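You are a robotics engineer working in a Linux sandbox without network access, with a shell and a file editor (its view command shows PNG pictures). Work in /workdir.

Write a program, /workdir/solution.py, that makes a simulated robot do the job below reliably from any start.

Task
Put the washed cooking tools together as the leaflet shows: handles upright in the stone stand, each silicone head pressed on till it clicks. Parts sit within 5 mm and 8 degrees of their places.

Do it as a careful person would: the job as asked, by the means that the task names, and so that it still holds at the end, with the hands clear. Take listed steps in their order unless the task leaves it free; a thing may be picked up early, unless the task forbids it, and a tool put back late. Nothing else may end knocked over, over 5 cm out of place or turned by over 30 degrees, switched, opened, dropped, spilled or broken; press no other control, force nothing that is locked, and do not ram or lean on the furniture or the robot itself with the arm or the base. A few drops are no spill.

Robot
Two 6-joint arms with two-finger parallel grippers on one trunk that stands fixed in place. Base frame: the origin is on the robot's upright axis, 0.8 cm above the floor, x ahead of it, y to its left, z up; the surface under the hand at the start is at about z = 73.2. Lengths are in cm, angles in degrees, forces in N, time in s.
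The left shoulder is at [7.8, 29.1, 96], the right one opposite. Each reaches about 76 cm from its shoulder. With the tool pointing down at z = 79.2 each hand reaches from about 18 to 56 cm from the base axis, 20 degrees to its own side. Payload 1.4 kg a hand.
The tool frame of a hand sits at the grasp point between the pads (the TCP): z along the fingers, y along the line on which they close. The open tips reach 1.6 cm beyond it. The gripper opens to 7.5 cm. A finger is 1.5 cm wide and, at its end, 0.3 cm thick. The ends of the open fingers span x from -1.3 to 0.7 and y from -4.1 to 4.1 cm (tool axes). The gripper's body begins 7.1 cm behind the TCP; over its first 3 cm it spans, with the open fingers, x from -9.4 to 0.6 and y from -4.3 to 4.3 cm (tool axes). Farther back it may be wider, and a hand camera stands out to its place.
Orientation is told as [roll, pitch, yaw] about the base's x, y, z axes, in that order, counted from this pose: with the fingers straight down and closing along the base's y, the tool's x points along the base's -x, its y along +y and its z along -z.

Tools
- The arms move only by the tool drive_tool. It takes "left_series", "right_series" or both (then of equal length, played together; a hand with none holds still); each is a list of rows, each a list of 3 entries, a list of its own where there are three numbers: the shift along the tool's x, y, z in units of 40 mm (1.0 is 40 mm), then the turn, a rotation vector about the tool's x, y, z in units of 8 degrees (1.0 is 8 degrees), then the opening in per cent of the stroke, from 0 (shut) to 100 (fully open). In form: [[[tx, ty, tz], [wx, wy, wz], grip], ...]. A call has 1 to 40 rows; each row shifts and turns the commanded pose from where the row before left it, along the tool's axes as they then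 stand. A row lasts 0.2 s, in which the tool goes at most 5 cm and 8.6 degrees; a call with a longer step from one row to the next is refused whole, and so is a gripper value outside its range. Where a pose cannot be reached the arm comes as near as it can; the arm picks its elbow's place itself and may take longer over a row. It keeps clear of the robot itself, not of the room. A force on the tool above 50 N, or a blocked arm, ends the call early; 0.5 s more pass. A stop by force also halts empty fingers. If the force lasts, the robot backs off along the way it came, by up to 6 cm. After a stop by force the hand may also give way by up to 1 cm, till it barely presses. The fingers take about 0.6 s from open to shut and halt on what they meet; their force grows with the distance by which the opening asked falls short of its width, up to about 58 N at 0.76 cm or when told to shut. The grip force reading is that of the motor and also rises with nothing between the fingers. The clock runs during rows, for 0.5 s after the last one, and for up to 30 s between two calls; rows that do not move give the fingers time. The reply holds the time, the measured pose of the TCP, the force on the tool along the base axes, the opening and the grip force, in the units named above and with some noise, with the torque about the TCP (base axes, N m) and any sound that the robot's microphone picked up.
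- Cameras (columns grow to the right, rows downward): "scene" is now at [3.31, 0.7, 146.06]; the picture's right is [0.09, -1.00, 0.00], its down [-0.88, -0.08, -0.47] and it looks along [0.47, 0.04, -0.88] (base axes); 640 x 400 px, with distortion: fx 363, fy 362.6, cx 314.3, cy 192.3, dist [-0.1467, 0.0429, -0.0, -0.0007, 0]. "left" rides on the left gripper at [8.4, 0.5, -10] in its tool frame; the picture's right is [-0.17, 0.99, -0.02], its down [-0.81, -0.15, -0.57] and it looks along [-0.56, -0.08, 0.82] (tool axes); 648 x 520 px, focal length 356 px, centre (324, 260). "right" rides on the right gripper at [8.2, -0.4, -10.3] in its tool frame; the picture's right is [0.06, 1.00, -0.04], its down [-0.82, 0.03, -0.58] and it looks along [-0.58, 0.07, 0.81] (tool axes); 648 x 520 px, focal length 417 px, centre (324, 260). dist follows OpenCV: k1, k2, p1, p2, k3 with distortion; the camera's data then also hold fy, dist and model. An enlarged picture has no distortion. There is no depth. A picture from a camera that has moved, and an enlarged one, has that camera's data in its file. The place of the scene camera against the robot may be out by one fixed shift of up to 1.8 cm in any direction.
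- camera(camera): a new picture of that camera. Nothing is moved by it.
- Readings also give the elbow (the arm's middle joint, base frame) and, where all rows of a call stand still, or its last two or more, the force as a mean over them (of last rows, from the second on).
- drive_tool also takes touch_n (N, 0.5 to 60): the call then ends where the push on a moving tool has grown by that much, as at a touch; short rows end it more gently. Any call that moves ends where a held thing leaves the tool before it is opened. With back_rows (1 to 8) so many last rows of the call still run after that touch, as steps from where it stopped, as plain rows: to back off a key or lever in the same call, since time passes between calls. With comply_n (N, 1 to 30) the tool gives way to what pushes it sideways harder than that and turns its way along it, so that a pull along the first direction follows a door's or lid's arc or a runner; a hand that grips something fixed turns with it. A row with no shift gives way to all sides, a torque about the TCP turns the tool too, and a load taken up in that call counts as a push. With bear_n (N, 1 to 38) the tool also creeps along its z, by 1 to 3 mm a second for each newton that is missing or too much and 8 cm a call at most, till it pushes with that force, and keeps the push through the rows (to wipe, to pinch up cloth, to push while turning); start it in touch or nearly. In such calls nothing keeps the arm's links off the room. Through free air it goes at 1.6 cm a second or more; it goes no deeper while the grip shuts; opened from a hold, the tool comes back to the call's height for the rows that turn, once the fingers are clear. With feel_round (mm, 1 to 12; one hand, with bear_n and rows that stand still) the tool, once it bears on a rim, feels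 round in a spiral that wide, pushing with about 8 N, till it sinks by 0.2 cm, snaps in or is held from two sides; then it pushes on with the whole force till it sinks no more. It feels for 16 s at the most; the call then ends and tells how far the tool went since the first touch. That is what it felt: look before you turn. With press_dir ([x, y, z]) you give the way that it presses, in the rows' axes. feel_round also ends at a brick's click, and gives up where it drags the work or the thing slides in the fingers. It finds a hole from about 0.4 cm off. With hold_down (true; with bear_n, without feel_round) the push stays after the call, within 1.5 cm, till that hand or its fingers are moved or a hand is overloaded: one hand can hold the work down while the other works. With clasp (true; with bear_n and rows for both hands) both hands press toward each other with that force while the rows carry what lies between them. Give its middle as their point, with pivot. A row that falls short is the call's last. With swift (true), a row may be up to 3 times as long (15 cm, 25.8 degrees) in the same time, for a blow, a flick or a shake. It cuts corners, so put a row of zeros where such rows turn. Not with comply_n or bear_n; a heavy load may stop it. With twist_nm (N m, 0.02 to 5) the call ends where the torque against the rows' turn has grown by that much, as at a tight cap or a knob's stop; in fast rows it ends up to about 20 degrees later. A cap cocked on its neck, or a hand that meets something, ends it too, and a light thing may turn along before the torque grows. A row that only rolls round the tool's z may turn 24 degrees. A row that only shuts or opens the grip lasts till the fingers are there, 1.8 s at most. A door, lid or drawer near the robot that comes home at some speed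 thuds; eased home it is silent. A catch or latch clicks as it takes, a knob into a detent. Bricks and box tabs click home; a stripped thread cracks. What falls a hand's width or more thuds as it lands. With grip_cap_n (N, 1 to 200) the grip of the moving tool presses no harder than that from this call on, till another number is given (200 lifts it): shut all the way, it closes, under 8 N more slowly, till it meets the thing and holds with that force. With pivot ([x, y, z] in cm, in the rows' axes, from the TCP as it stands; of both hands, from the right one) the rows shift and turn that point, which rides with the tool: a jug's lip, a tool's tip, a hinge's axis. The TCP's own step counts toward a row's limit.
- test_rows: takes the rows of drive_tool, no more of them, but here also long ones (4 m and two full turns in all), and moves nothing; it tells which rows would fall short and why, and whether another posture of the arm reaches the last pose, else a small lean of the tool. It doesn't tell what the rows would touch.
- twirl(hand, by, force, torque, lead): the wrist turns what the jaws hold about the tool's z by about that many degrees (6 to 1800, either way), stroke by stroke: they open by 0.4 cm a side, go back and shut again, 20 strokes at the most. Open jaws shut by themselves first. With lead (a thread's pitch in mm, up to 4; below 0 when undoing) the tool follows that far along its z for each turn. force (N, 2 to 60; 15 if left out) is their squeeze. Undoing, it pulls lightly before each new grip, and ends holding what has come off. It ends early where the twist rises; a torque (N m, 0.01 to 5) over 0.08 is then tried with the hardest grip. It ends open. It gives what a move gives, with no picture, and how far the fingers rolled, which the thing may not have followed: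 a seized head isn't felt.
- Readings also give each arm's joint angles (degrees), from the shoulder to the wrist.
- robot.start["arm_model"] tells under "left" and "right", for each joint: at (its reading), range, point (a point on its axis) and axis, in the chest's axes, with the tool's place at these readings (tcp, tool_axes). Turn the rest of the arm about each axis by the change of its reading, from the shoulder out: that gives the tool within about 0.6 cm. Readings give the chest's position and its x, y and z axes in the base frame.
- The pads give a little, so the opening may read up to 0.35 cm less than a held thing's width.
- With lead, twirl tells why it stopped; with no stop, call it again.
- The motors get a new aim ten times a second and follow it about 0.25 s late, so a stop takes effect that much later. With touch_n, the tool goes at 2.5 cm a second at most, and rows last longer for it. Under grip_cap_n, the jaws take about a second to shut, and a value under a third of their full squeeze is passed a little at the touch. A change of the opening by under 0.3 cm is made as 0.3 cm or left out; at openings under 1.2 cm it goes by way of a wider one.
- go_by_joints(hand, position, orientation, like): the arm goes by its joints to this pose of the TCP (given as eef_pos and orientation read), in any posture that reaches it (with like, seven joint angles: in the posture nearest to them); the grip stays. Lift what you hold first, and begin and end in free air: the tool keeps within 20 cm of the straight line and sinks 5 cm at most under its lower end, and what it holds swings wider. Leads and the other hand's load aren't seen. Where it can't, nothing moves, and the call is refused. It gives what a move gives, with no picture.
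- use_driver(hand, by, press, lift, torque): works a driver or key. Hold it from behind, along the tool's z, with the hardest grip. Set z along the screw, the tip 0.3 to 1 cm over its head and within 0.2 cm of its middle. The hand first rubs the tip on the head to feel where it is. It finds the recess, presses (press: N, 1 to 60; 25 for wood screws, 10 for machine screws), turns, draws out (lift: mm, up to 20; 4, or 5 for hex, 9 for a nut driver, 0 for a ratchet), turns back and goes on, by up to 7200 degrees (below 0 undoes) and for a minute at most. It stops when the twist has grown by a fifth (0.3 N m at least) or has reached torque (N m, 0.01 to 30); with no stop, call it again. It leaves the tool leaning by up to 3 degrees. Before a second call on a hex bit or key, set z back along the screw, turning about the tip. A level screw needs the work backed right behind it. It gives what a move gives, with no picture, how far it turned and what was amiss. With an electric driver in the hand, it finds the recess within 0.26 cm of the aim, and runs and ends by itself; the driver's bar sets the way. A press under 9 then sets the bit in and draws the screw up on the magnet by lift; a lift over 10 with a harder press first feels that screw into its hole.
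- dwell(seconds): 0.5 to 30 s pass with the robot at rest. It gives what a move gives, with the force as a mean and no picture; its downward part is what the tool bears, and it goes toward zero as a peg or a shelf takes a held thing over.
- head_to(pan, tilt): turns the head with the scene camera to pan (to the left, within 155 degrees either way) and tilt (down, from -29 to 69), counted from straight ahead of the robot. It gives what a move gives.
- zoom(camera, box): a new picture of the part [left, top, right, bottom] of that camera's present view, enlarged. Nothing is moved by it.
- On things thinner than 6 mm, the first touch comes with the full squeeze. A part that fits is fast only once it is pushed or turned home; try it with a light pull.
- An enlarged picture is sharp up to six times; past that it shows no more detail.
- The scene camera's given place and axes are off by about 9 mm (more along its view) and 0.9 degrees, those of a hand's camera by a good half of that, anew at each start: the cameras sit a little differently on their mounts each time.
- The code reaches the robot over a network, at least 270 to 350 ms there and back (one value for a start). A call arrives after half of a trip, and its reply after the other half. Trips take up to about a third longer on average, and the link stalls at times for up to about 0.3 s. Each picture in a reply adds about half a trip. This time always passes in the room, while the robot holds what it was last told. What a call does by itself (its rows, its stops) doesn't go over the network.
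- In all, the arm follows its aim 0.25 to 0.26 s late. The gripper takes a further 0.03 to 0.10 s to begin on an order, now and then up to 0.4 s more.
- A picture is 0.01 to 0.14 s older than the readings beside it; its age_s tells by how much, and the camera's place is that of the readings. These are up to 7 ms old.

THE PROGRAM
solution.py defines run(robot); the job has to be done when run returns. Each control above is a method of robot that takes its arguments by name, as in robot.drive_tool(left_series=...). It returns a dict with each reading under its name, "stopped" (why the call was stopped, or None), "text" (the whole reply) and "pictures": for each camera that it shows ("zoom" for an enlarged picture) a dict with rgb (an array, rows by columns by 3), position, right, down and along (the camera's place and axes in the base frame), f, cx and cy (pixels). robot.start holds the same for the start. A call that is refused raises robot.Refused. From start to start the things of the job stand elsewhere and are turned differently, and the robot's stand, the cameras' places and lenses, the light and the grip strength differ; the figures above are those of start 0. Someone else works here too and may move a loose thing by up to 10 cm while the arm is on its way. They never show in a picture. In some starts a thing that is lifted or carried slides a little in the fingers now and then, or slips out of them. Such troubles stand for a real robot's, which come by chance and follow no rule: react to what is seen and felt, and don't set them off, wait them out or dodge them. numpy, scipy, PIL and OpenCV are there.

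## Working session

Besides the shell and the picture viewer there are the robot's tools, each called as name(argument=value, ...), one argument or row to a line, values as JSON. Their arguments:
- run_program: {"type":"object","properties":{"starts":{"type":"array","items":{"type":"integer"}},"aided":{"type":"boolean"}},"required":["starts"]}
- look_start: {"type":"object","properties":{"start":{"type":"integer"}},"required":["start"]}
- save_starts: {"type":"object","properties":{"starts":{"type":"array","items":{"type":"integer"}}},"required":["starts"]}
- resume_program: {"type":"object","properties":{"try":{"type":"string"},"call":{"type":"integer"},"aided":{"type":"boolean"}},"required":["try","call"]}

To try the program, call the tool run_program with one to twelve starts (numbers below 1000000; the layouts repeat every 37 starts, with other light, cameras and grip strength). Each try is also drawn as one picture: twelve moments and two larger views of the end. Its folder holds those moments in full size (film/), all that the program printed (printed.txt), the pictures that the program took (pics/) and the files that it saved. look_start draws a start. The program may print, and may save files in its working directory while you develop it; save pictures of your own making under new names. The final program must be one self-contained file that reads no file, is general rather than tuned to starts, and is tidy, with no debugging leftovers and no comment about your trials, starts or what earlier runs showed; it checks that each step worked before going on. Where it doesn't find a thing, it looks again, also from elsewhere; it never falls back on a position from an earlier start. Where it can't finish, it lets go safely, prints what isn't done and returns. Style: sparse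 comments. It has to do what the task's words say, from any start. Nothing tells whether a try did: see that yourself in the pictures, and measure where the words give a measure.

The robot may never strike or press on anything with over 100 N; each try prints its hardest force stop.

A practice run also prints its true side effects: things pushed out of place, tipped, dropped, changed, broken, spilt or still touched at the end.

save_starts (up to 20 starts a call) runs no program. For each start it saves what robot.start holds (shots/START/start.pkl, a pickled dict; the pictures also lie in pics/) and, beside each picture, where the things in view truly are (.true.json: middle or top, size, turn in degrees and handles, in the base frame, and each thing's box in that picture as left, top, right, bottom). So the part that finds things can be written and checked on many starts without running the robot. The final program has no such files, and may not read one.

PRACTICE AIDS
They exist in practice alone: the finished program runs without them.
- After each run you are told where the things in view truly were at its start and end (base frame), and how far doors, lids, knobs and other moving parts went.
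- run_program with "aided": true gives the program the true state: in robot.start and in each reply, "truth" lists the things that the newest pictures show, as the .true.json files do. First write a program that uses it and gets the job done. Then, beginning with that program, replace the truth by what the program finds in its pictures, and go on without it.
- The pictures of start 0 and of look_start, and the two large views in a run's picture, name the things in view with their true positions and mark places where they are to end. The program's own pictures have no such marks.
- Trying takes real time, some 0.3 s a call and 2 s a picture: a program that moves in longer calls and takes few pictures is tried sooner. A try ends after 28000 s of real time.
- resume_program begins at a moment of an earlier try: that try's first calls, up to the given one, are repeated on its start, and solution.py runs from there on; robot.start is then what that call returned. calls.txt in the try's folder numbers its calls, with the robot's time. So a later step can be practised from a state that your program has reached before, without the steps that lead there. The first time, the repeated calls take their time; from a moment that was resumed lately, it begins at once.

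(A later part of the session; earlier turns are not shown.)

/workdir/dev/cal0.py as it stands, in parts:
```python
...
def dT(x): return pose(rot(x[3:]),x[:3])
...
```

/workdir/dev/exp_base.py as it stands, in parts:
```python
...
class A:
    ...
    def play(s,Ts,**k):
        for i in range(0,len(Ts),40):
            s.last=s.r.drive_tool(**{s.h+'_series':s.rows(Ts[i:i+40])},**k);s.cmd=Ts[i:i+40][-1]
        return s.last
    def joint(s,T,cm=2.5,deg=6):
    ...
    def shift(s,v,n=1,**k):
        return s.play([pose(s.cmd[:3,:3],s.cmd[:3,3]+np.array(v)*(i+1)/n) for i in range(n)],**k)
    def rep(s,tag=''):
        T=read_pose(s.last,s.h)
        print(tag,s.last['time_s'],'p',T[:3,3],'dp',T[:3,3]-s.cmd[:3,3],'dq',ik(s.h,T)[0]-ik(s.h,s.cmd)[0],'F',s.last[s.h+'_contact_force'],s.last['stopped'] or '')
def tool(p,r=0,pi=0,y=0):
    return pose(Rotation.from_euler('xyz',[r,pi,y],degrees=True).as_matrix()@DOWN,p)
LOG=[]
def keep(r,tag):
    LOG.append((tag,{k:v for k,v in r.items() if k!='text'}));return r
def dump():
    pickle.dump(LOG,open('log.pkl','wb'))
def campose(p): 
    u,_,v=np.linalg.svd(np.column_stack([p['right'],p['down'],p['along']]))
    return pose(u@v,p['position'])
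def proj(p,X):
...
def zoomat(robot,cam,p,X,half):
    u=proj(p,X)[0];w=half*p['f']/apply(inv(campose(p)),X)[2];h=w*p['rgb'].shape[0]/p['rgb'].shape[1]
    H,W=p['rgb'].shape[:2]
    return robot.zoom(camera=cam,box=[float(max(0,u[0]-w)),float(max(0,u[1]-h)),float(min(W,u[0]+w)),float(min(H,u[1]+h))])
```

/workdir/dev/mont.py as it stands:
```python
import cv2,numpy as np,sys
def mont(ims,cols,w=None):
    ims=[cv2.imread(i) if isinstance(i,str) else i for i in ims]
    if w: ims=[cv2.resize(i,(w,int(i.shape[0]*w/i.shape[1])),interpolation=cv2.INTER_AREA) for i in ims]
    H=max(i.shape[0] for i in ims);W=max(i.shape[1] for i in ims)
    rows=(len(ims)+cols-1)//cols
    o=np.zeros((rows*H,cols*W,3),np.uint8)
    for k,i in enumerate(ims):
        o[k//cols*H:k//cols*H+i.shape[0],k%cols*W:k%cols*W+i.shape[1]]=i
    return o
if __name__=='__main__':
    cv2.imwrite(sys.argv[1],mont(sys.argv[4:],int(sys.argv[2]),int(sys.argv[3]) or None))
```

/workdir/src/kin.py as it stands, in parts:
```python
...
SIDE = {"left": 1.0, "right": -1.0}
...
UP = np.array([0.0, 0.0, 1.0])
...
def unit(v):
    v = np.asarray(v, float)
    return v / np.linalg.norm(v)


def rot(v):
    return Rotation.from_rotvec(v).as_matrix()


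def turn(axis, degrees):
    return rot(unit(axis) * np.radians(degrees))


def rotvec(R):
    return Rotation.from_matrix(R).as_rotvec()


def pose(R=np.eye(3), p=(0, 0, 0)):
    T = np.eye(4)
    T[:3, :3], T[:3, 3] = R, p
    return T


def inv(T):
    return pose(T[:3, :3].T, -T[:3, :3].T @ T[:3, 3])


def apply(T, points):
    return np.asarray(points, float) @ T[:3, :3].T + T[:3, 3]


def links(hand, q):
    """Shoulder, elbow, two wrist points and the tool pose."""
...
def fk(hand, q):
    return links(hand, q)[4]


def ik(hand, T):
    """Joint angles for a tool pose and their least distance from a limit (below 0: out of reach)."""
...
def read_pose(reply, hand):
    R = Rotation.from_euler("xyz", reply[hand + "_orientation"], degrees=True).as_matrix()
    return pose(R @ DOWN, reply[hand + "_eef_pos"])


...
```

```bash
cd /workdir; cat > dev/cal1.py <<'E'
from cal0 import *
G,items=pickle.load(open('dev/cal0.pkl','rb'))
print(items[3]['r'].keys())
def torques(h,q):
    def pe(q):
        s,e,w,b,T=links(h,q)
        return 1.47*(s[2]+e[2])/2+.98*(e[2]+w[2])/2+.47*(w[2]+3*b[2])/4+.4*(b+3.5*T[:3,2])[2]+.6*(b+7*T[:3,2])[2]
    return np.array([-(pe(q+d*.1)-pe(q-d*.1))/np.radians(.2)*.0981 for d in np.eye(6)])
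for s in range(3):
  st=pickle.load(open(f'shots/{s}/start.pkl','rb'))
  it=[i for i in items if i['s']==s and i['cam']=='zoom'][0];E=inv(campose(it['p']))@it['TS']@inv(it['T']);print('scene',E[:3,3],np.degrees(rotvec(E[:3,:3])))
  for h in SIDE:
    X=inv(read_pose(st,h))@campose(st['pictures'][h]);I=[i for i in items if i['s']==s and i['cam']==h]
    for it in I:
        it['q']=ik(h,campose(it['p'])@inv(X))[0];it['tq']=torques(h,it['q']);it['lag']=it['q']-ik(h,it['r']['cmd'])[0]
        E=X@inv(campose(it['p']))@it['TS']@inv(it['T'])@inv(X)
        if s==0 and h=='left': print(it['q'].round(),E[:3,3],np.degrees(rotvec(E[:3,:3])),it['tq'])
    for name in ['off','sag','sag+play']:
        def f(x,full=False):
            o=[]
            for it in I:
                dq=x[:6].copy()
                if 'sag' in name: dq+=x[16:22]*it['tq']
                if 'play' in name: dq+=x[22:28]*np.tanh(it['tq']/.03)
                C=fk(h,it['q']+dq)@X@dT(x[6:12]*[1,1,1,.01745,.01745,.01745])
                E=inv(it['TS']@dT([*x[12:15],0,0,x[15]*.01745]))@C@it['T']
                o.append(np.r_[E[:3,3],np.degrees(rotvec(E[:3,:3]))])
            if full: return np.array(o)
            return np.r_[(np.array(o)/[.05,.05,.05,.4,.15,.1]).ravel(),x/np.r_[[3]*6,[.4]*3,[.4]*3,.05,.05,.05,.3,[.5]*3,[2]*3,[1]*6]]
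        x=least_squares(f,np.zeros(28)).x
        print(s,h,name,'rms',f(x,True).std(0),'off',x[:6],'he',x[6:12],*(['\n      sag',x[17:21],x[23:27]] if 'sag' in name else []))
E
python3 dev/cal1.py
```

```text
dict_keys(['stopped', 'taken', 'truth', 'pictures', 'cmd'])
scene [-0.08 -0.19 -2.91] [-0.77  0.21 -0.03]
[27. 20. 88. 55. 87. -2.] [ 0.21  0.16 -0.12] [ 0.54 -0.47  1.66] [-0.    8.1   5.3   0.46  0.02 -0.  ]
[ 16.  27.  78.  60.  71. -79.] [-0.05  0.65 -0.06] [ 0.12 -1.17  1.52] [-0.    8.96  5.26  0.41  0.17 -0.  ]
[ 56.  27.  75.  73. 121. -60.] [-0.13  0.14  0.21] [ 0.3  -0.95  1.4 ] [-0.    8.71  4.98  0.14 -0.28 -0.  ]
[ 57.  41.  67.  57. 123. -78.] [-0.15 -0.02  0.39] [-0.27 -0.79  1.53] [-0.   10.64  5.22  0.38 -0.29 -0.  ]
[19. 29. 63. 80. 77. 96.] [ 0.5   0.45 -0.12] [0.12 0.99 1.82] [-0.    9.01  4.95  0.19  0.13 -0.  ]
[ 34.  29.  78.  56.  93. -71.] [0.17 0.21 0.17] [-0.28 -1.2   1.5 ] [-0.    9.26  5.31  0.47 -0.03 -0.  ]
[ 37.  24.  75.  67.  90. -17.] [0.29 0.13 0.13] [ 0.2  -0.77  1.52] [-0.    8.61  5.2   0.36  0.   -0.  ]
[31. 26. 78. 53. 95. 47.] [ 0.53  0.2  -0.09] [0.57 0.39 1.83] [-0.    9.11  5.44  0.59 -0.04 -0.  ]
[ 51.  24.  88.  54. 107. -97.] [-0.11  0.18  0.27] [-0.65 -0.89  1.51] [-0.    8.51  5.17  0.37 -0.15 -0.  ]
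[30. 26. 82. 57. 85. 79.] [ 0.57  0.48 -0.06] [0.46 0.54 1.9 ] [-0.    8.87  5.26  0.42  0.05 -0.  ]
[ 43.  26.  77.  58. 106.   4.] [0.36 0.11 0.11] [ 0.65 -0.09  1.54] [-0.    8.98  5.34  0.49 -0.15 -0.  ]
[39. 48. 41. 73. 93. 80.] [0.54 0.43 0.04] [0.04 0.87 1.8 ] [-0.   11.24  5.15  0.46 -0.03 -0.  ]
[ 54.  37.  57.  77. 115. -90.] [-0.21  0.38  0.34] [-0.12 -1.06  1.49] [-0.    9.96  5.02  0.25 -0.23 -0.  ]
[30. 52. 44. 73. 74.  3.] [0.34 0.25 0.12] [ 0.59 -0.43  1.95] [-0.   11.6   5.08  0.28  0.15 -0.  ]
[ 30.  -4. 110.  49.  96.  41.] [ 0.59 -0.18 -0.61] [0.04 0.42 1.51] [-0.    4.9   5.49  0.64 -0.05 -0.  ]
[ 42.  11. 101.  46.  98.  -5.] [ 0.23  0.16 -0.06] [ 0.5  -0.19  1.49] [-0.    6.97  5.35  0.56 -0.07 -0.  ]
0 left off rms [0.09 0.07 0.12 0.29 0.11 0.15] off [-0.43  0.82 -0.69  0.01 -1.45 -2.12] he [ 0.06 -0.14 -0.36  0.01  0.35  0.26]
0 left sag rms [0.08 0.07 0.08 0.36 0.14 0.14] off [-0.41 -0.57  3.55 -0.95 -1.43 -2.2 ] he [ 0.04 -0.06 -0.4   0.07  0.39  0.3 ] 
      sag [ 0.08 -0.59  0.68 -0.29] [0. 0. 0. 0.]
0 left sag+play rms [0.08 0.07 0.08 0.36 0.14 0.15] off [-0.42 -0.52  3.23 -0.86 -1.44 -2.21] he [ 0.04 -0.05 -0.4   0.07  0.4   0.31] 
      sag [ 0.08 -0.59  0.69 -0.51] [-0.06  0.36 -0.1   0.04]
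0 right off rms [0.07 0.07 0.06 0.18 0.11 0.09] off [-0.74  0.25  0.05  0.82 -0.78  4.7 ] he [ 0.16 -0.16 -0.07 -0.07 -0.14 -0.04]
0 right sag rms [0.07 0.07 0.04 0.2  0.1  0.09] off [-0.72 -0.51 -0.88  0.95 -0.75  4.74] he [ 0.14 -0.27  0.13 -0.02 -0.13 -0.03] 
      sag [0.04 0.2  0.19 0.69] [0. 0. 0. 0.]
0 right sag+play rms [0.06 0.06 0.05 0.2  0.1  0.08] off [-0.7  -0.45 -0.78  0.82 -0.75  4.78] he [ 0.14 -0.27  0.13 -0.02 -0.14 -0.03] 
      sag [ 0.04  0.2   0.25 -0.59] [-0.05 -0.09  0.09  0.19]
scene [-1.07 -0.06 -1.22] [-0.26  0.67 -0.64]
1 left off rms [0.08 0.09 0.06 0.35 0.09 0.08] off [-1.79  0.37  0.4   0.75 -3.1   0.61] he [-0.17 -0.06  0.28 -0.13  0.28  0.28]
1 left sag rms [0.07 0.08 0.06 0.36 0.1  0.09] off [-1.76 -0.07 -0.35  0.81 -3.06  0.64] he [-0.16 -0.1   0.38 -0.09  0.29  0.28] 
      sag [0.04 0.13 0.33 0.17] [0. 0. 0. 0.]
1 left sag+play rms [0.07 0.08 0.06 0.36 0.1  0.09] off [-1.75 -0.08 -0.35  0.75 -3.05  0.65] he [-0.16 -0.09  0.37 -0.1   0.29  0.28] 
      sag [0.04 0.15 0.27 0.22] [-0.01 -0.04  0.05 -0.01]
1 right off rms [0.12 0.06 0.08 0.26 0.11 0.13] off [-0.04  0.17  0.46  0.    0.56  0.19] he [-0.1   0.08  0.79 -0.04 -0.04  0.  ]
1 right sag rms [0.12 0.06 0.07 0.27 0.14 0.13] off [-0.02 -0.31  2.65 -0.22  0.59  0.25] he [-0.1   0.04  0.84 -0.03 -0.03  0.01] 
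      sag [ 0.02 -0.36  0.44  0.33] [0. 0. 0. 0.]
1 right sag+play rms [0.11 0.06 0.07 0.25 0.14 0.12] off [-0.05 -0.19  2.    0.01  0.57  0.08] he [-0.1   0.03  0.84 -0.04 -0.05 -0.01] 
      sag [ 0.02 -0.3   0.46  1.51] [-0.02  0.22 -0.19 -0.17]
scene [ 0.06 -0.73 -1.86] [ 0.28 -0.48  0.03]
2 left off rms [0.07 0.1  0.04 0.3  0.13 0.13] off [-0.75 -0.45  0.48  0.53 -1.53 -2.9 ] he [ 0.19 -0.34  0.71 -0.07 -0.25 -0.2 ]
2 left sag rms [0.05 0.08 0.05 0.3  0.09 0.13] off [-0.78 -0.53  0.44  0.51 -1.58 -3.01] he [ 0.2  -0.38  0.78 -0.06 -0.21 -0.17] 
      sag [ 0.02 -0.04  0.76 -0.16] [0. 0. 0. 0.]
2 left sag+play rms [0.05 0.08 0.05 0.3  0.07 0.13] off [-0.76 -0.48  0.78  0.37 -1.57 -2.94] he [ 0.2  -0.37  0.76 -0.05 -0.22 -0.18] 
      sag [ 0.02 -0.11  0.68 -0.31] [-0.05  0.09  0.09  0.03]
2 right off rms [0.09 0.1  0.14 0.28 0.2  0.21] off [ 0.48 -0.41  0.96 -4.07 -1.63  1.78] he [ 0.8  -0.05 -0.69 -0.11 -0.38 -0.45]
2 right sag rms [0.1  0.1  0.06 0.37 0.22 0.2 ] off [ 0.44 -3.69  4.59 -4.94 -1.66  1.86] he [ 0.71 -0.08 -0.46  0.01 -0.25 -0.33] 
      sag [ 0.16 -0.24  0.33  1.74] [0. 0. 0. 0.]
2 right sag+play rms [0.09 0.1  0.05 0.38 0.2  0.2 ] off [ 0.5  -3.31  4.09 -5.3  -1.62  1.88] he [ 0.69 -0.05 -0.5   0.03 -0.25 -0.32] 
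      sag [ 0.16 -0.2   0.05  0.78] [-0.37  0.45  0.35  0.14]
```

```bash
cd /workdir; cat > dev/e3.py <<'E'
OFF={'left':np.array([-0.43,0.82,-0.69,0.01,-1.45,-2.12]),'right':np.array([-0.74,0.25,0.05,0.82,-0.78,4.7])}
def cmdof(h,T): 
    q,m=ik(h,T);assert m>0,(q,m);return fk(h,q-OFF[h])
def run(robot):
    keep(robot.start,'start');sc=robot.start['pictures']['scene']
    arms={h:A(robot,h) for h in SIDE}
    for h in SIDE: arms[h].joint(tool([24,42*SIDE[h],99],y=20*SIDE[h]))
    rng=np.random.default_rng(0)
    def line(a,T,n=6):
        T=cmdof(a.h,T);D=inv(a.cmd)@T;a.play([a.cmd@pose(rot(rotvec(D[:3,:3])*w),D[:3,3]*w) for w in np.arange(1,n+1)/n])
    def grip(a,g,**k):
        a.g=g;r=a.shift([0,0,0],**k);return r[a.h+'_gripper_width'],r[a.h+'_gripper_force']
    def lying(c,az,L,el=0):
        z=np.array([np.cos(np.radians(az))*np.cos(np.radians(el)),np.sin(np.radians(az))*np.cos(np.radians(el)),np.sin(np.radians(el))]);x=unit(np.cross(UP,z))
        return pose(np.column_stack([x,np.cross(z,x),z]),np.array(c)-z*L/2)
    def show(a,name,H,L):
        for d,zc,half in [((0,1,0),L/2,L*.9),((1,0,0),L/2,L*.9),((1,1,-.3),L/2,L*.9),((0,0,-1),0,5.5),((.3,.5,-1),0,4)]+([((0,0,1),L,3),((0,1,0),L-2,4),((1,0,0),L-2,4),((0,1,0),2,4),((1,0,0),2,4)] if L>15 else []):
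            best=None;q0=ik(a.h,a.cmd)[0]
            for i in range(1500):
                c=np.array([rng.uniform(28,45),rng.uniform(-12,12),rng.uniform(98,112)]);v=unit(sc['position']-c)
                dd=unit(np.array(d)*[rng.choice([-1,1]),rng.choice([-1,1]),1]);dt=H[:3,:3]@dd
                if dt[2]<-.1: continue
                R=turn(v,rng.uniform(0,360))@Rotation.align_vectors([v],[dd])[0].as_matrix();O=pose(R,c-R[:,2]*zc);T=O@inv(H)
                q,m=ik(a.h,T)
                if m>8 and links(a.h,q)[3][2]>88 and (best is None or abs(q-q0).sum()<best[0]): best=(abs(q-q0).sum(),T,O,c)
            if best is None: print('no view',d);continue
            a.joint(cmdof(a.h,best[1]));a.shift([0,0,0],2)
            r=keep(zoomat(robot,'scene',sc,best[3],half+1),name);LOG[-1][1].update(O=best[2],T=best[1],w=a.last[a.h+'_gripper_width'],read=a.last)
    a=arms['right']
    for name,c,yaw,ty,drop in [('green',[38.4,-28.4,74.4],-114,66,[30,-5]),('pink',[40.9,-42.5,74.4],56,56,[30,-12])]:
        O=pose(turn(UP,yaw),c);a.g=45;a.joint(cmdof('right',tool(c+UP*18,y=ty)))
        for z in [9.5,8,6.5,5.5,4.5,3.8]:
            T=tool(c+UP*z,y=ty);line(a,T,4);print(name,z,grip(a,0,grip_cap_n=15),grip(a,0,grip_cap_n=200));grip(a,45)
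        T=tool(c+UP*9.5,y=ty);line(a,T,4);grip(a,0);line(a,tool(c+UP*24,y=ty));print(a.last['text'][-300:] if a.last['stopped'] else '')
        show(a,name,inv(T)@O,10)
        a.joint(cmdof('right',tool(c+UP*24,y=ty)));print([t for t in a.last['truth'] if name in t['name']]);line(a,tool(c+UP*13,y=ty));line(a,tool(c+UP*9.8,y=ty),10);a.rep();grip(a,45);line(a,tool(c+UP*20,y=ty))
    for name,h,O,L,ty,zs in [('blue','right',lying([35.5,-21.1,74.6],184,8.9),8.9,4,[7.5,6,4,2.5,1.2]),('yellow','right',lying([40,-38.7,75],34,10,-6),10,34,[6,4,2.5,1.5]),('handle','left',lying([45.8,29,76.1],6,19.3),19.3,6,[8])]:
        a=arms[h];g=80 if name=='blue' else 60;a.g=g;a.joint(cmdof(h,tool(apply(O,UP*zs[0])+UP*16,y=ty)))
        for z in zs:
            grip(a,g);T=tool(apply(O,UP*z)+UP*(1.1 if L<15 else .6),y=ty);line(a,T,6);print(name,z,grip(a,0,grip_cap_n=15),grip(a,0,grip_cap_n=200),a.last[h+'_contact_force'])
        line(a,pose(p=UP*20)@T,10);show(a,name,inv(T)@O,L)
        a.joint(cmdof(h,pose(p=UP*20)@T));line(a,pose(p=UP*.3)@T,10);grip(a,g);line(a,pose(p=UP*20)@T,10)
        if name=='yellow':a.joint(tool([24,42*SIDE[h],99],y=20*SIDE[h]))
    dump()
E
cat src/kin.py dev/exp_base.py dev/e3.py > solution.py
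```

```text
(no output)
```

run_program(
  starts=[0],
  aided=true,
)

```text
start 0: the program ran to its end; ended at 357 s after 163 calls; force stops 1, the hardest at 51 N; side effects: none; picture: runs/006_start0/film.png
truly, at the start (base frame, cm): stone utensil stand middle [50.0, -0.1, 75.3], turned -101.0 degrees; beech handle middle [39.7, 44.1, 76.1], turned -56.0 degrees; beech handle middle [44.1, 39.5, 76.1], turned -74.0 degrees; beech handle middle [45.6, 35.3, 76.1], turned -71.0 degrees; beech handle middle [45.8, 29.0, 76.1], turned -84.0 degrees; pink spatula head middle [40.9, -42.5, 79.4], turned 56.0 degrees; green turner head middle [38.4, -28.4, 79.5], turned -114.0 degrees; yellow scraper head middle [40.0, -38.7, 75.0], turned 124.0 degrees; blue brush head middle [35.5, -21.1, 74.6], turned -86.0 degrees; pegged drying board middle [40.7, -34.5, 74.6], turned -114.0 degrees; ribbed drying board middle [44.2, 37.6, 74.3], turned -67.0 degrees; leaflet middle [70.9, 0.9, 86.4], turned -84.0 degrees
truly, at the end (base frame, cm): stone utensil stand middle [50.0, -0.1, 75.3], turned -101.0 degrees; beech handle middle [39.7, 44.1, 76.1], turned -56.0 degrees; beech handle middle [44.1, 39.5, 76.1], turned -74.0 degrees; beech handle middle [45.6, 35.3, 76.1], turned -71.0 degrees; beech handle middle [45.6, 29.1, 76.1], turned -84.0 degrees; pink spatula head middle [45.2, -46.4, 74.9], turned 54.0 degrees; green turner head middle [38.0, -29.1, 79.5], turned -122.0 degrees; yellow scraper head middle [39.1, -39.8, 75.0], turned 127.0 degrees; blue brush head middle [35.4, -20.3, 73.9], turned -89.0 degrees; ribbed drying board middle [44.2, 37.6, 74.3], turned -67.0 degrees; pegged drying board middle [40.1, -35.3, 74.6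], turned -115.0 degrees; leaflet middle [70.9, 0.9, 86.4], turned -84.0 degrees
green 9.5 (0.34, 18.9) (0.29, 58.0)
green 8 (0.57, 12.0) (0.57, 11.9)
green 6.5 (0.7, 45.7) (0.7, 45.4)
green 5.5 (0.96, 28.3) (0.91, 57.5)
green 4.5 (1.38, 15.7) (1.33, 58.2)
green 3.8 (1.56, 13.4) (1.53, 57.6)

no view (1, 1, -0.3)
no view (0, 0, -1)
no view (0.3, 0.5, -1)
[{'name': 'green turner head', 'centre': [38.9, -28.3, 93.8], 'size': [6.0, 1.6, 10.1], 'yaw': -114.0, 'tilt': 1, 'foot_top_z': [88.7, 98.9]}]
 82.0 p [ 39.12 -28.28  84.47] dp [-0.05 -0.02  0.09] dq [-0.14 -0.08 -0.14  0.38 -0.25 -0.11] F [0.5, -0.1, 0.4] 
pink 9.5 (0.26, 18.0) (0.21, 58.1)
pink 8 (0.44, 17.9) (0.36, 57.8)
pink 6.5 (0.6, 19.0) (0.6, 18.4)
pink 5.5 (0.86, 9.8) (0.86, 10.1)
pink 4.5 (1.04, 16.4) (0.83, 58.0)
pink 3.8 (1.3, 9.8) (0.99, 55.3)

no view (1, 1, -0.3)
no view (0, 0, -1)
no view (0.3, 0.5, -1)
[{'name': 'pink spatula head', 'centre': [41.4, -42.4, 94.2], 'size': [6.0, 1.6, 10.1], 'yaw': 56.0, 'tilt': 1, 'foot_top_z': [89.1, 99.2]}]
 160.1 p [ 41.59 -42.59  84.48] dp [-0.14 -0.04  0.06] dq [-0.17 -0.04 -0.1   0.41 -0.12  0.16] F [-2.4, 0.8, 1.7] 
blue 7.5 (2.91, 11.3) (2.47, 0.0) [0.8, 0.1, 2.3]
blue 6 (0.0, 0.0) (0.0, 0.0) [0.9, -0.8, 0.4]
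blue 4 (0.0, 0.1) (0.0, 0.0) [0.0, 0.2, 2.2]
blue 2.5 (0.0, 0.1) (0.0, 0.1) [3.0, 1.8, 0.1]
blue 1.2 (0.0, 44.2) (0.0, 44.5) [-0.5, 0.4, -0.2]
no view (0, 1, 0)
no view (1, 1, -0.3)
no view (0.3, 0.5, -1)
yellow 6 (0.0, 0.0) (0.0, 0.0) [-0.2, -1.6, 2.7]
yellow 4 (0.0, 44.6) (0.0, 44.5) [-2.9, 1.0, 4.3]
yellow 2.5 (0.08, 0.0) (0.08, 0.2) [0.7, 0.3, 2.9]
yellow 1.5 (2.57, 16.2) (2.52, 55.9) [-0.8, 1.0, 0.0]
no view (0, 1, 0)
no view (1, 1, -0.3)
no view (0, 0, -1)
no view (0.3, 0.5, -1)
handle 8 (1.87, 16.1) (1.82, 53.3) [0.2, 0.2, 1.4]
no view (0, 1, 0)
no view (1, 1, -0.3)
no view (0.3, 0.5, -1)
no view (0, 1, 0)
no view (0, 1, 0)
```

```bash
cd /workdir; grep -n -i -E "stop|force" runs/006_start0/calls.txt | head; python3 - <<'E'
import pickle,sys,cv2;sys.path.insert(0,'dev')
from mont import mont
L=pickle.load(open('runs/006_start0/log.pkl','rb'))
ims=[r['pictures']['zoom']['rgb'][...,::-1] for t,r in L[1:]]
print([(t,r['w']) for t,r in L[1:]])
cv2.imwrite('view/a.png',mont(ims,4,480))
E
```

```text
[('green', 0.31), ('green', 0.31), ('pink', 0.23), ('pink', 0.23), ('blue', 0.0), ('blue', 0.0), ('yellow', 2.52), ('handle', 1.82), ('handle', 1.82), ('handle', 1.82), ('handle', 1.82), ('handle', 1.82)]
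```

View /workdir/view/a.png

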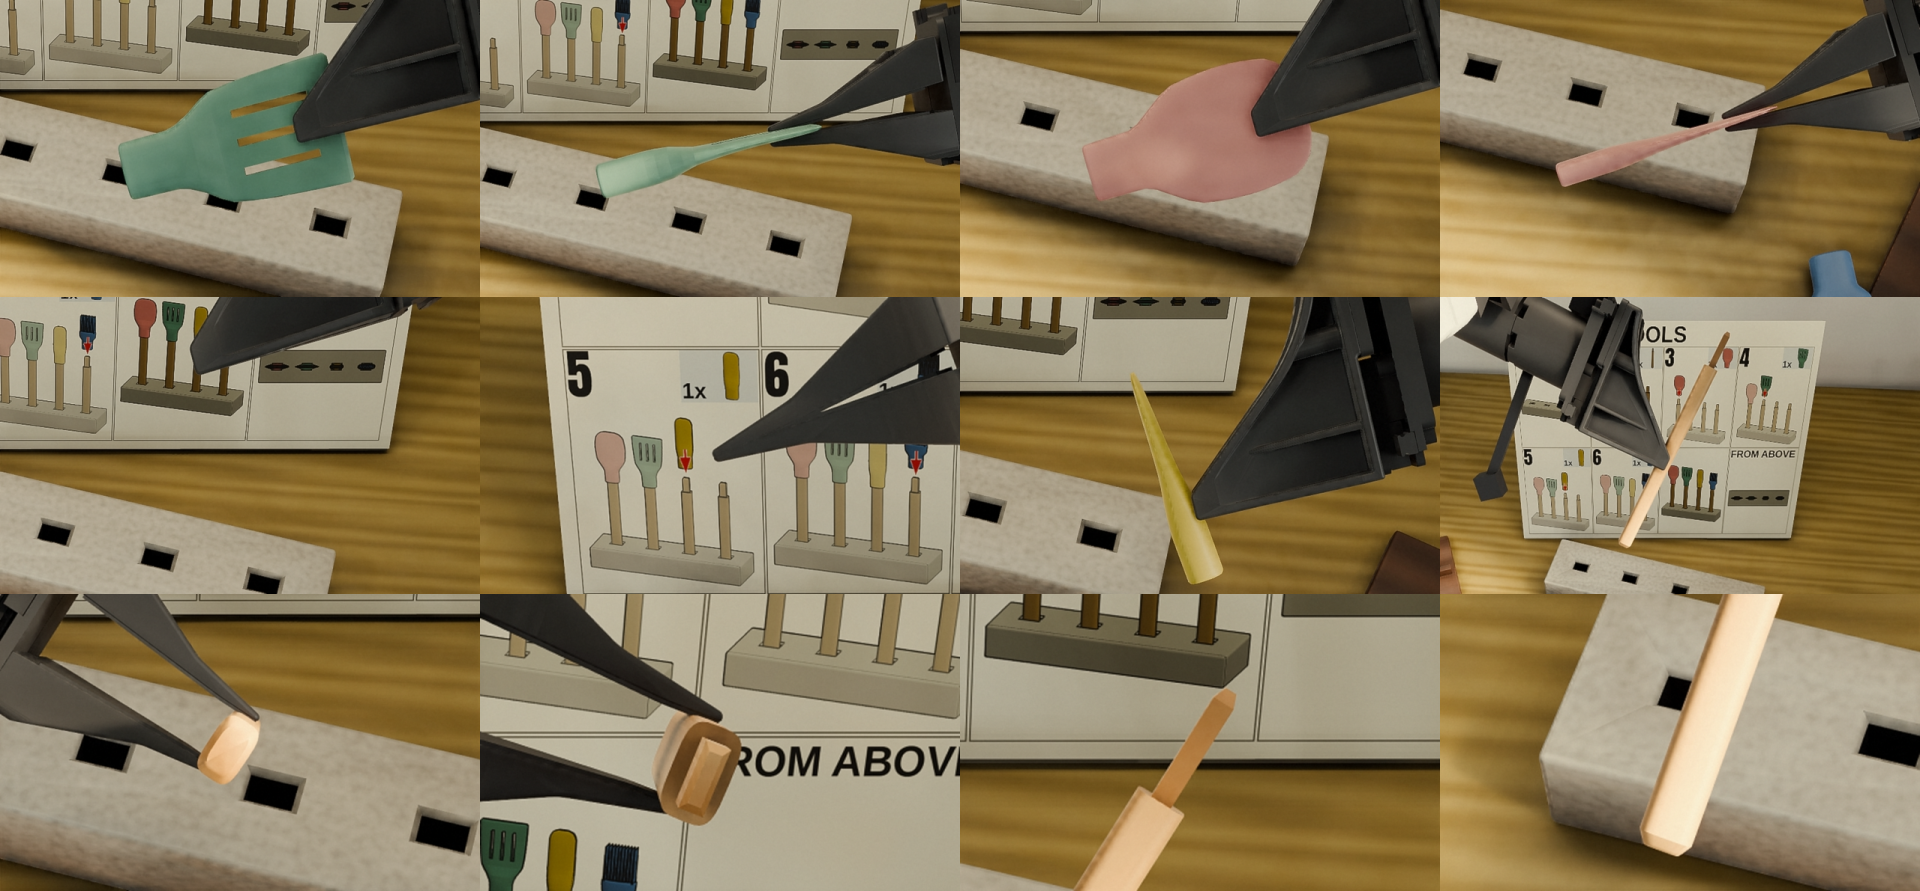

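```bash
cd /workdir; cat > dev/e4.py <<'E'
def run(robot):
    keep(robot.start,'start');sc=robot.start['pictures']['scene']
    arms={h:A(robot,h) for h in SIDE}
    park={h:tool([24,42*SIDE[h],99],y=20*SIDE[h]) for h in SIDE}
    for h in SIDE: arms[h].joint(park[h])
    rng=np.random.default_rng(0);th=robot.start['truth']
    P=np.array([t for t in th if 'pegged' in t['name']][0]['centre'])
    def safe(h,q):
        s,e,w,b,T=links(h,q)
        for p in [w-UP*3,b-UP*3,*apply(T,[[0,4,1.6],[0,-4,1.6],[10,0,-11],[-9,6,-7],[-9,-6,-7]])]:
            if p[2]<(88 if np.linalg.norm(p[:2]-P[:2])<20 else 81) or p[0]>58 or p[1]<-58: return False
        return True
    for h in SIDE:
        a=arms[h];X=inv(read_pose(robot.start,h))@campose(robot.start['pictures'][h]);pic=dict(robot.start['pictures'][h])
        objs=[t for t in th if ('head' if h=='right' else 'handle') in t['name']];C=np.mean([t['centre'] for t in objs],0);dirs=[]
        for n in range(10 if h=='right' else 4):
            best=None;q0=ik(h,a.cmd)[0]
            for i in range(12000):
                q=rng.uniform([-60,-20,50,-60,15,-110],[60,80,165,84,165,110]);T=fk(h,q);c=apply(inv(T@X),C)
                if not 17<c[2]<38 or abs(c[0]/c[2])>.3 or not -.4<c[1]/c[2]<-.15: continue
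                d=unit((T@X)[:3,3]-C);v=min([np.linalg.norm(d-e) for e in dirs]+[2-d[2]])
                if (best is None or v>best[0]) and all(safe(h,q0+(q-q0)*w) for w in np.linspace(0,1,20)): best=(v,T,d)
            dirs.append(best[2]);a.joint(best[1]);a.shift([0,0,0],2);print(best[2])
            pic=keep(robot.camera(camera=h),'full')['pictures'][h]
            for t in objs:
                try: keep(zoomat(robot,h,pic,t['centre'],9 if h=='right' else 14),t['name']);LOG[-1][1].update(t=t,h=h)
                except robot.Refused as e: print(e)
        a.joint(park[h])
    dump()
E
cat src/kin.py dev/exp_base.py dev/e4.py > solution.py
```

```text
(no output)
```

run_program(
  starts=[0,1],
  aided=true,
)

```text
start 0: the program ran to its end; ended at 146 s after 103 calls; force stops 0; side effects: none; picture: runs/007_start0/film.png
truly, at the start (base frame, cm): stone utensil stand middle [50.0, -0.1, 75.3], turned -101.0 degrees; beech handle middle [39.7, 44.1, 76.1], turned -56.0 degrees; beech handle middle [44.1, 39.5, 76.1], turned -74.0 degrees; beech handle middle [45.6, 35.3, 76.1], turned -71.0 degrees; beech handle middle [45.8, 29.0, 76.1], turned -84.0 degrees; pink spatula head middle [40.9, -42.5, 79.4], turned 56.0 degrees; green turner head middle [38.4, -28.4, 79.5], turned -114.0 degrees; yellow scraper head middle [40.0, -38.7, 75.0], turned 124.0 degrees; blue brush head middle [35.5, -21.1, 74.6], turned -86.0 degrees; pegged drying board middle [40.7, -34.5, 74.6], turned -114.0 degrees; ribbed drying board middle [44.2, 37.6, 74.3], turned -67.0 degrees; leaflet middle [70.9, 0.9, 86.4], turned -84.0 degrees
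truly, at the end (base frame, cm): stone utensil stand middle [50.0, -0.1, 75.3], turned -101.0 degrees; beech handle middle [39.7, 44.1, 76.1], turned -56.0 degrees; beech handle middle [44.1, 39.5, 76.1], turned -74.0 degrees; beech handle middle [45.6, 35.3, 76.1], turned -71.0 degrees; beech handle middle [45.8, 29.0, 76.1], turned -84.0 degrees; pink spatula head middle [40.9, -42.5, 79.4], turned 56.0 degrees; green turner head middle [38.4, -28.4, 79.5], turned -114.0 degrees; yellow scraper head middle [40.0, -38.7, 75.0], turned 124.0 degrees; blue brush head middle [35.5, -21.1, 74.6], turned -86.0 degrees; ribbed drying board middle [44.2, 37.6, 74.3], turned -67.0 degrees; pegged drying board middle [40.7, -34.5, 74.6], turned -114.0 degrees
[-0.81 -0.54  0.22]
[-0.35  0.72  0.6 ]
[ 0.26 -0.45  0.85]
[-0.43 -0.07  0.9 ]
[-0.61 -0.52  0.59]
[-0.26  0.48  0.84]
[ 0.17 -0.25  0.95]
[-0.4  -0.1   0.91]
[-0.78 -0.03  0.63]
[-0.2  -0.7   0.68]
[-0.54  0.64  0.54]
[-0.67  0.3   0.68]
[0.11 0.7  0.7 ]
[0.08 0.19 0.98]

start 1: the program ran to its end; ended at 145 s after 102 calls; force stops 0; side effects: none; picture: runs/007_start1/film.png
truly, at the start (base frame, cm): stone utensil stand middle [48.0, -1.0, 76.5], turned -52.0 degrees; beech handle middle [47.0, 45.5, 77.2], turned 78.0 degrees; beech handle middle [46.1, 41.2, 77.2], turned 78.0 degrees; beech handle middle [45.2, 36.9, 77.2], turned 78.0 degrees; beech handle middle [44.7, 31.2, 77.2], turned -88.0 degrees; pink spatula head middle [51.8, -29.9, 80.2], turned 95.0 degrees; green turner head middle [42.7, -22.3, 80.2], turned -85.0 degrees; yellow scraper head middle [57.7, -28.8, 75.8], turned -67.0 degrees; blue brush head middle [48.0, -34.1, 76.3], turned 164.0 degrees;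 ribbed drying board middle [46.2, 38.8, 75.6], turned -102.0 degrees; pegged drying board middle [47.3, -26.1, 75.8], turned -85.0 degrees
truly, at the end (base frame, cm): stone utensil stand middle [48.0, -1.0, 76.5], turned -52.0 degrees; beech handle middle [47.0, 45.5, 77.2], turned 78.0 degrees; beech handle middle [46.1, 41.2, 77.2], turned 78.0 degrees; beech handle middle [45.2, 36.9, 77.2], turned 78.0 degrees; beech handle middle [44.7, 31.2, 77.2], turned -88.0 degrees; pink spatula head middle [51.8, -29.9, 80.2], turned 95.0 degrees; green turner head middle [42.7, -22.3, 80.2], turned -85.0 degrees; yellow scraper head middle [57.7, -28.8, 75.8], turned -67.0 degrees; blue brush head middle [48.0, -34.1, 76.3], turned 164.0 degrees; ribbed drying board middle [46.2, 38.8, 75.6], turned -102.0 degrees; pegged drying board middle [47.3, -26.1, 75.8], turned -85.0 degrees
[-0.82 -0.55  0.18]
[-0.4   0.7   0.59]
[-0.09 -0.51  0.85]
[-0.49  0.04  0.87]
[-0.97 -0.05  0.26]
[-0.35  0.13  0.93]
[-0.59 -0.7   0.41]
[-0.37  0.6   0.71]
[-0.19 -0.33  0.93]
[-0.72 -0.17  0.67]
[-0.5  -0.22  0.84]
[-0.81 -0.51  0.28]
[-0.7   0.53  0.49]
[ 0.1  -0.06  0.99]
```

```bash
cd /workdir; python3 - <<'E'
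import pickle,sys,cv2;sys.path.insert(0,'dev')
from mont import mont
L=pickle.load(open('runs/007_start0/log.pkl','rb'))
ims=[r['pictures']['zoom']['rgb'][...,::-1] for n in ['blue','yellow'] for t,r in L[1:] if n in t]
cv2.imwrite('view/a.png',mont(ims,5,380))
E
```

```text
(no output)
```

View /workdir/view/a.png

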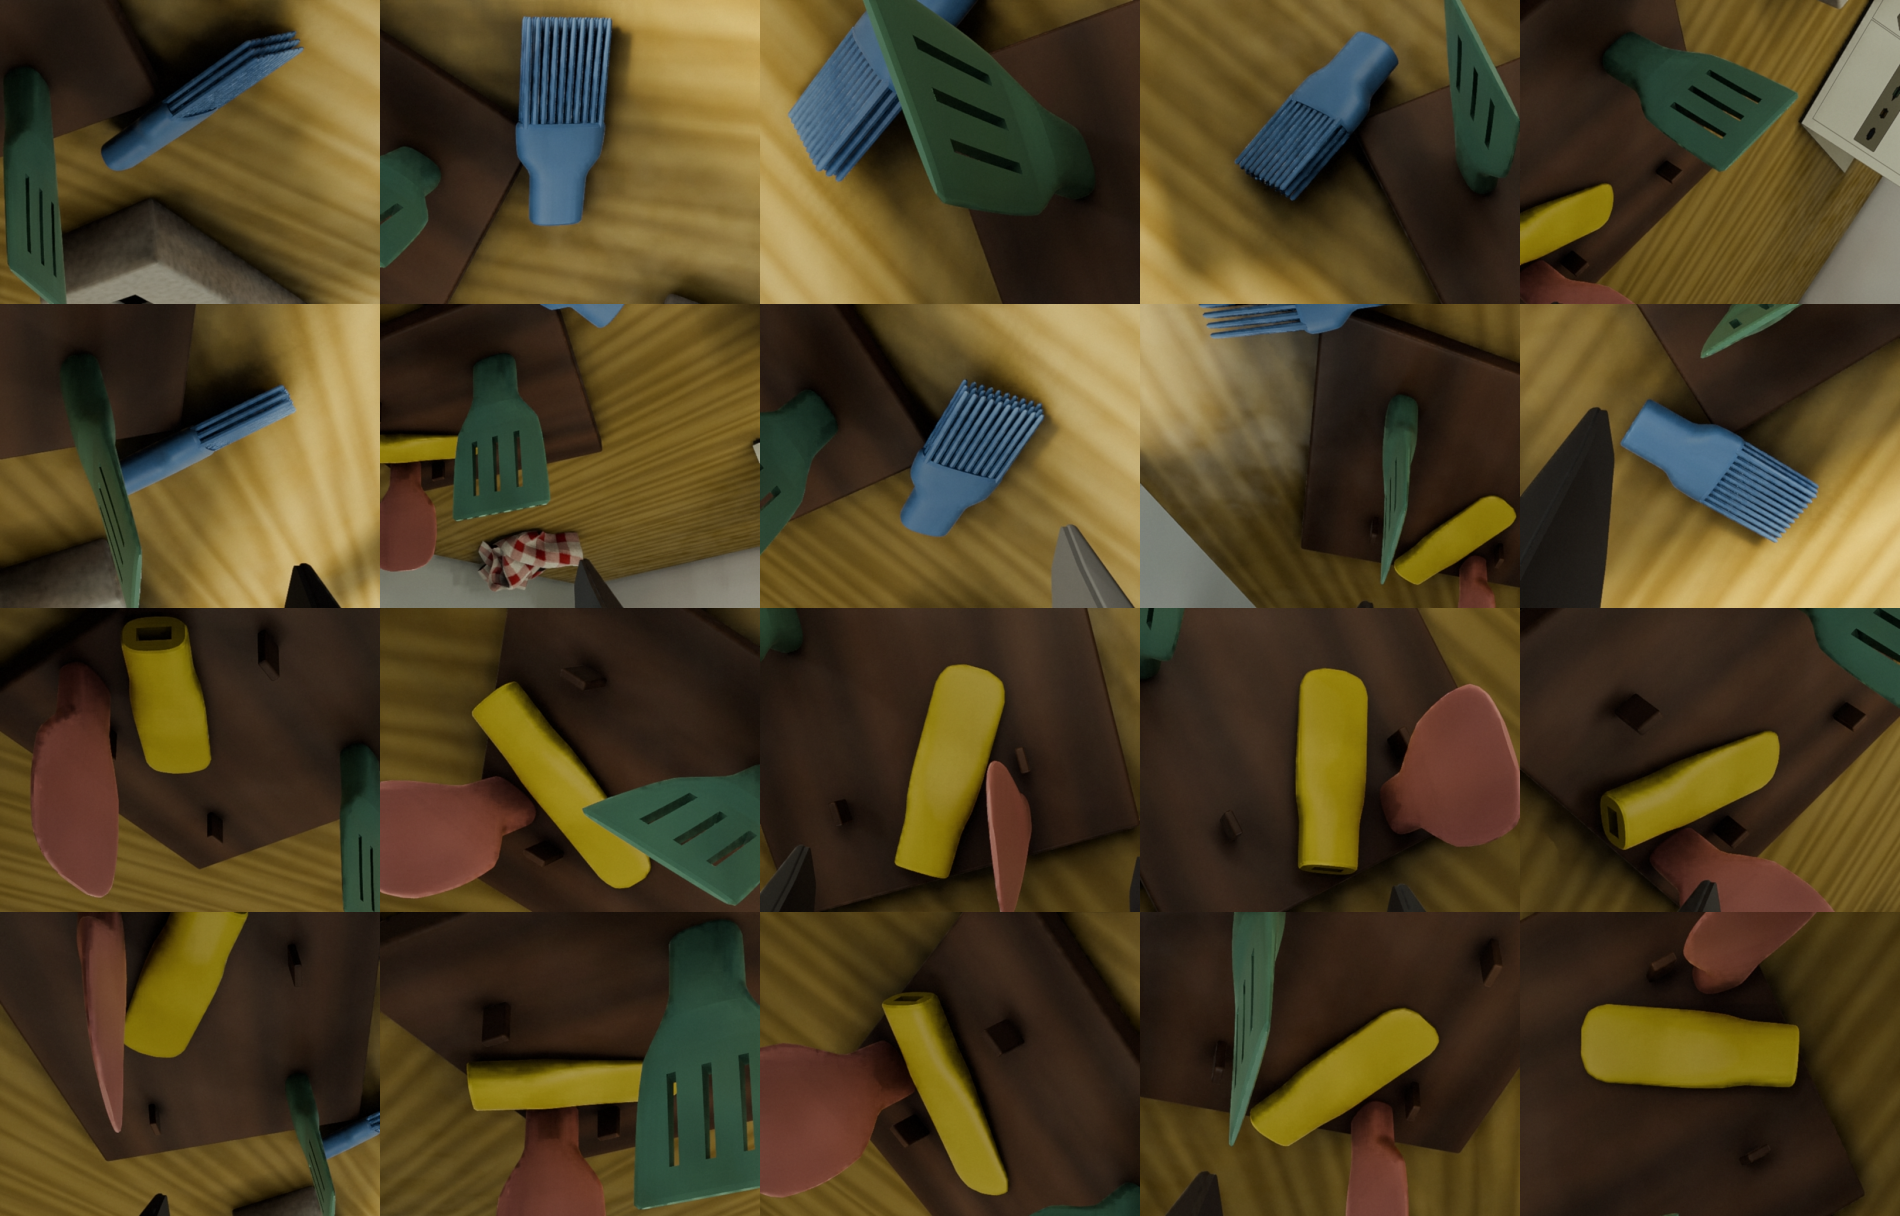

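```bash
cd /workdir; cat > dev/col.py <<'E'
import json,pickle,numpy as np,cv2
img=np.full((760,1500,3),255,np.uint8)
C={'pink':(200,0,255),'green':(0,160,0),'yellow':(0,210,230),'blue':(255,80,0),'beech':(0,120,255),'stone':(150,150,150),'table':(0,0,0),'pegged':(20,50,110)}
f=lambda c:np.array([np.log((c[0]+5)/(c[1]+5)),np.log((c[1]+5)/(c[2]+5))])
for s in range(20):
    d=pickle.load(open(f'shots/{s}/start.pkl','rb'))
    for cam in ['scene','left','right']:
        rgb=d['pictures'][cam]['rgb'].astype(float);th=json.load(open(f'shots/{s}/pics/000_{cam}.true.json'))['things'];o=[];w=None
        for t in th:
            n=t['name'].split()[0]
            if n not in C or 'box' not in t: continue
            l,tp,r,b=t['box'];x,y=(l+r)//2,(tp+b)//2
            if min(l,tp)<2 or r>rgb.shape[1]-2 or b>rgb.shape[0]-2: continue
            c=np.median(rgb[y-2:y+3,x-2:x+3].reshape(-1,3),0);o.append((n,c))
            if n=='stone' and c.mean()>90:
                w=c;o.append(('table',np.median(np.vstack([rgb[b,l:r],rgb[tp:b,r],rgb[tp:b,l]]),0)))
        for n,c in o:
            for k in range(2):
                if k and w is None: continue
                v=f(c)-(f(w) if k else 0);p=(int(300+750*k+v[0]*260),int(520-v[1]*220));cv2.putText(img,str(s),p,0,.35,C[n],1,cv2.LINE_AA)
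for k in range(2):
    for g in [-1,-.5,0,.5,1,1.5,2]:
        cv2.line(img,(int(300+750*k+g*260),0),(int(300+750*k+g*260),760),(225,225,225) if g else (0,0,0)) if g<2 else 0;cv2.line(img,(0,int(520-g*220)),(1500,int(520-g*220)),(225,225,225) if g else (0,0,0))
cv2.imwrite('view/a.png',img)
E
python3 dev/col.py
```

```text
(no output)
```

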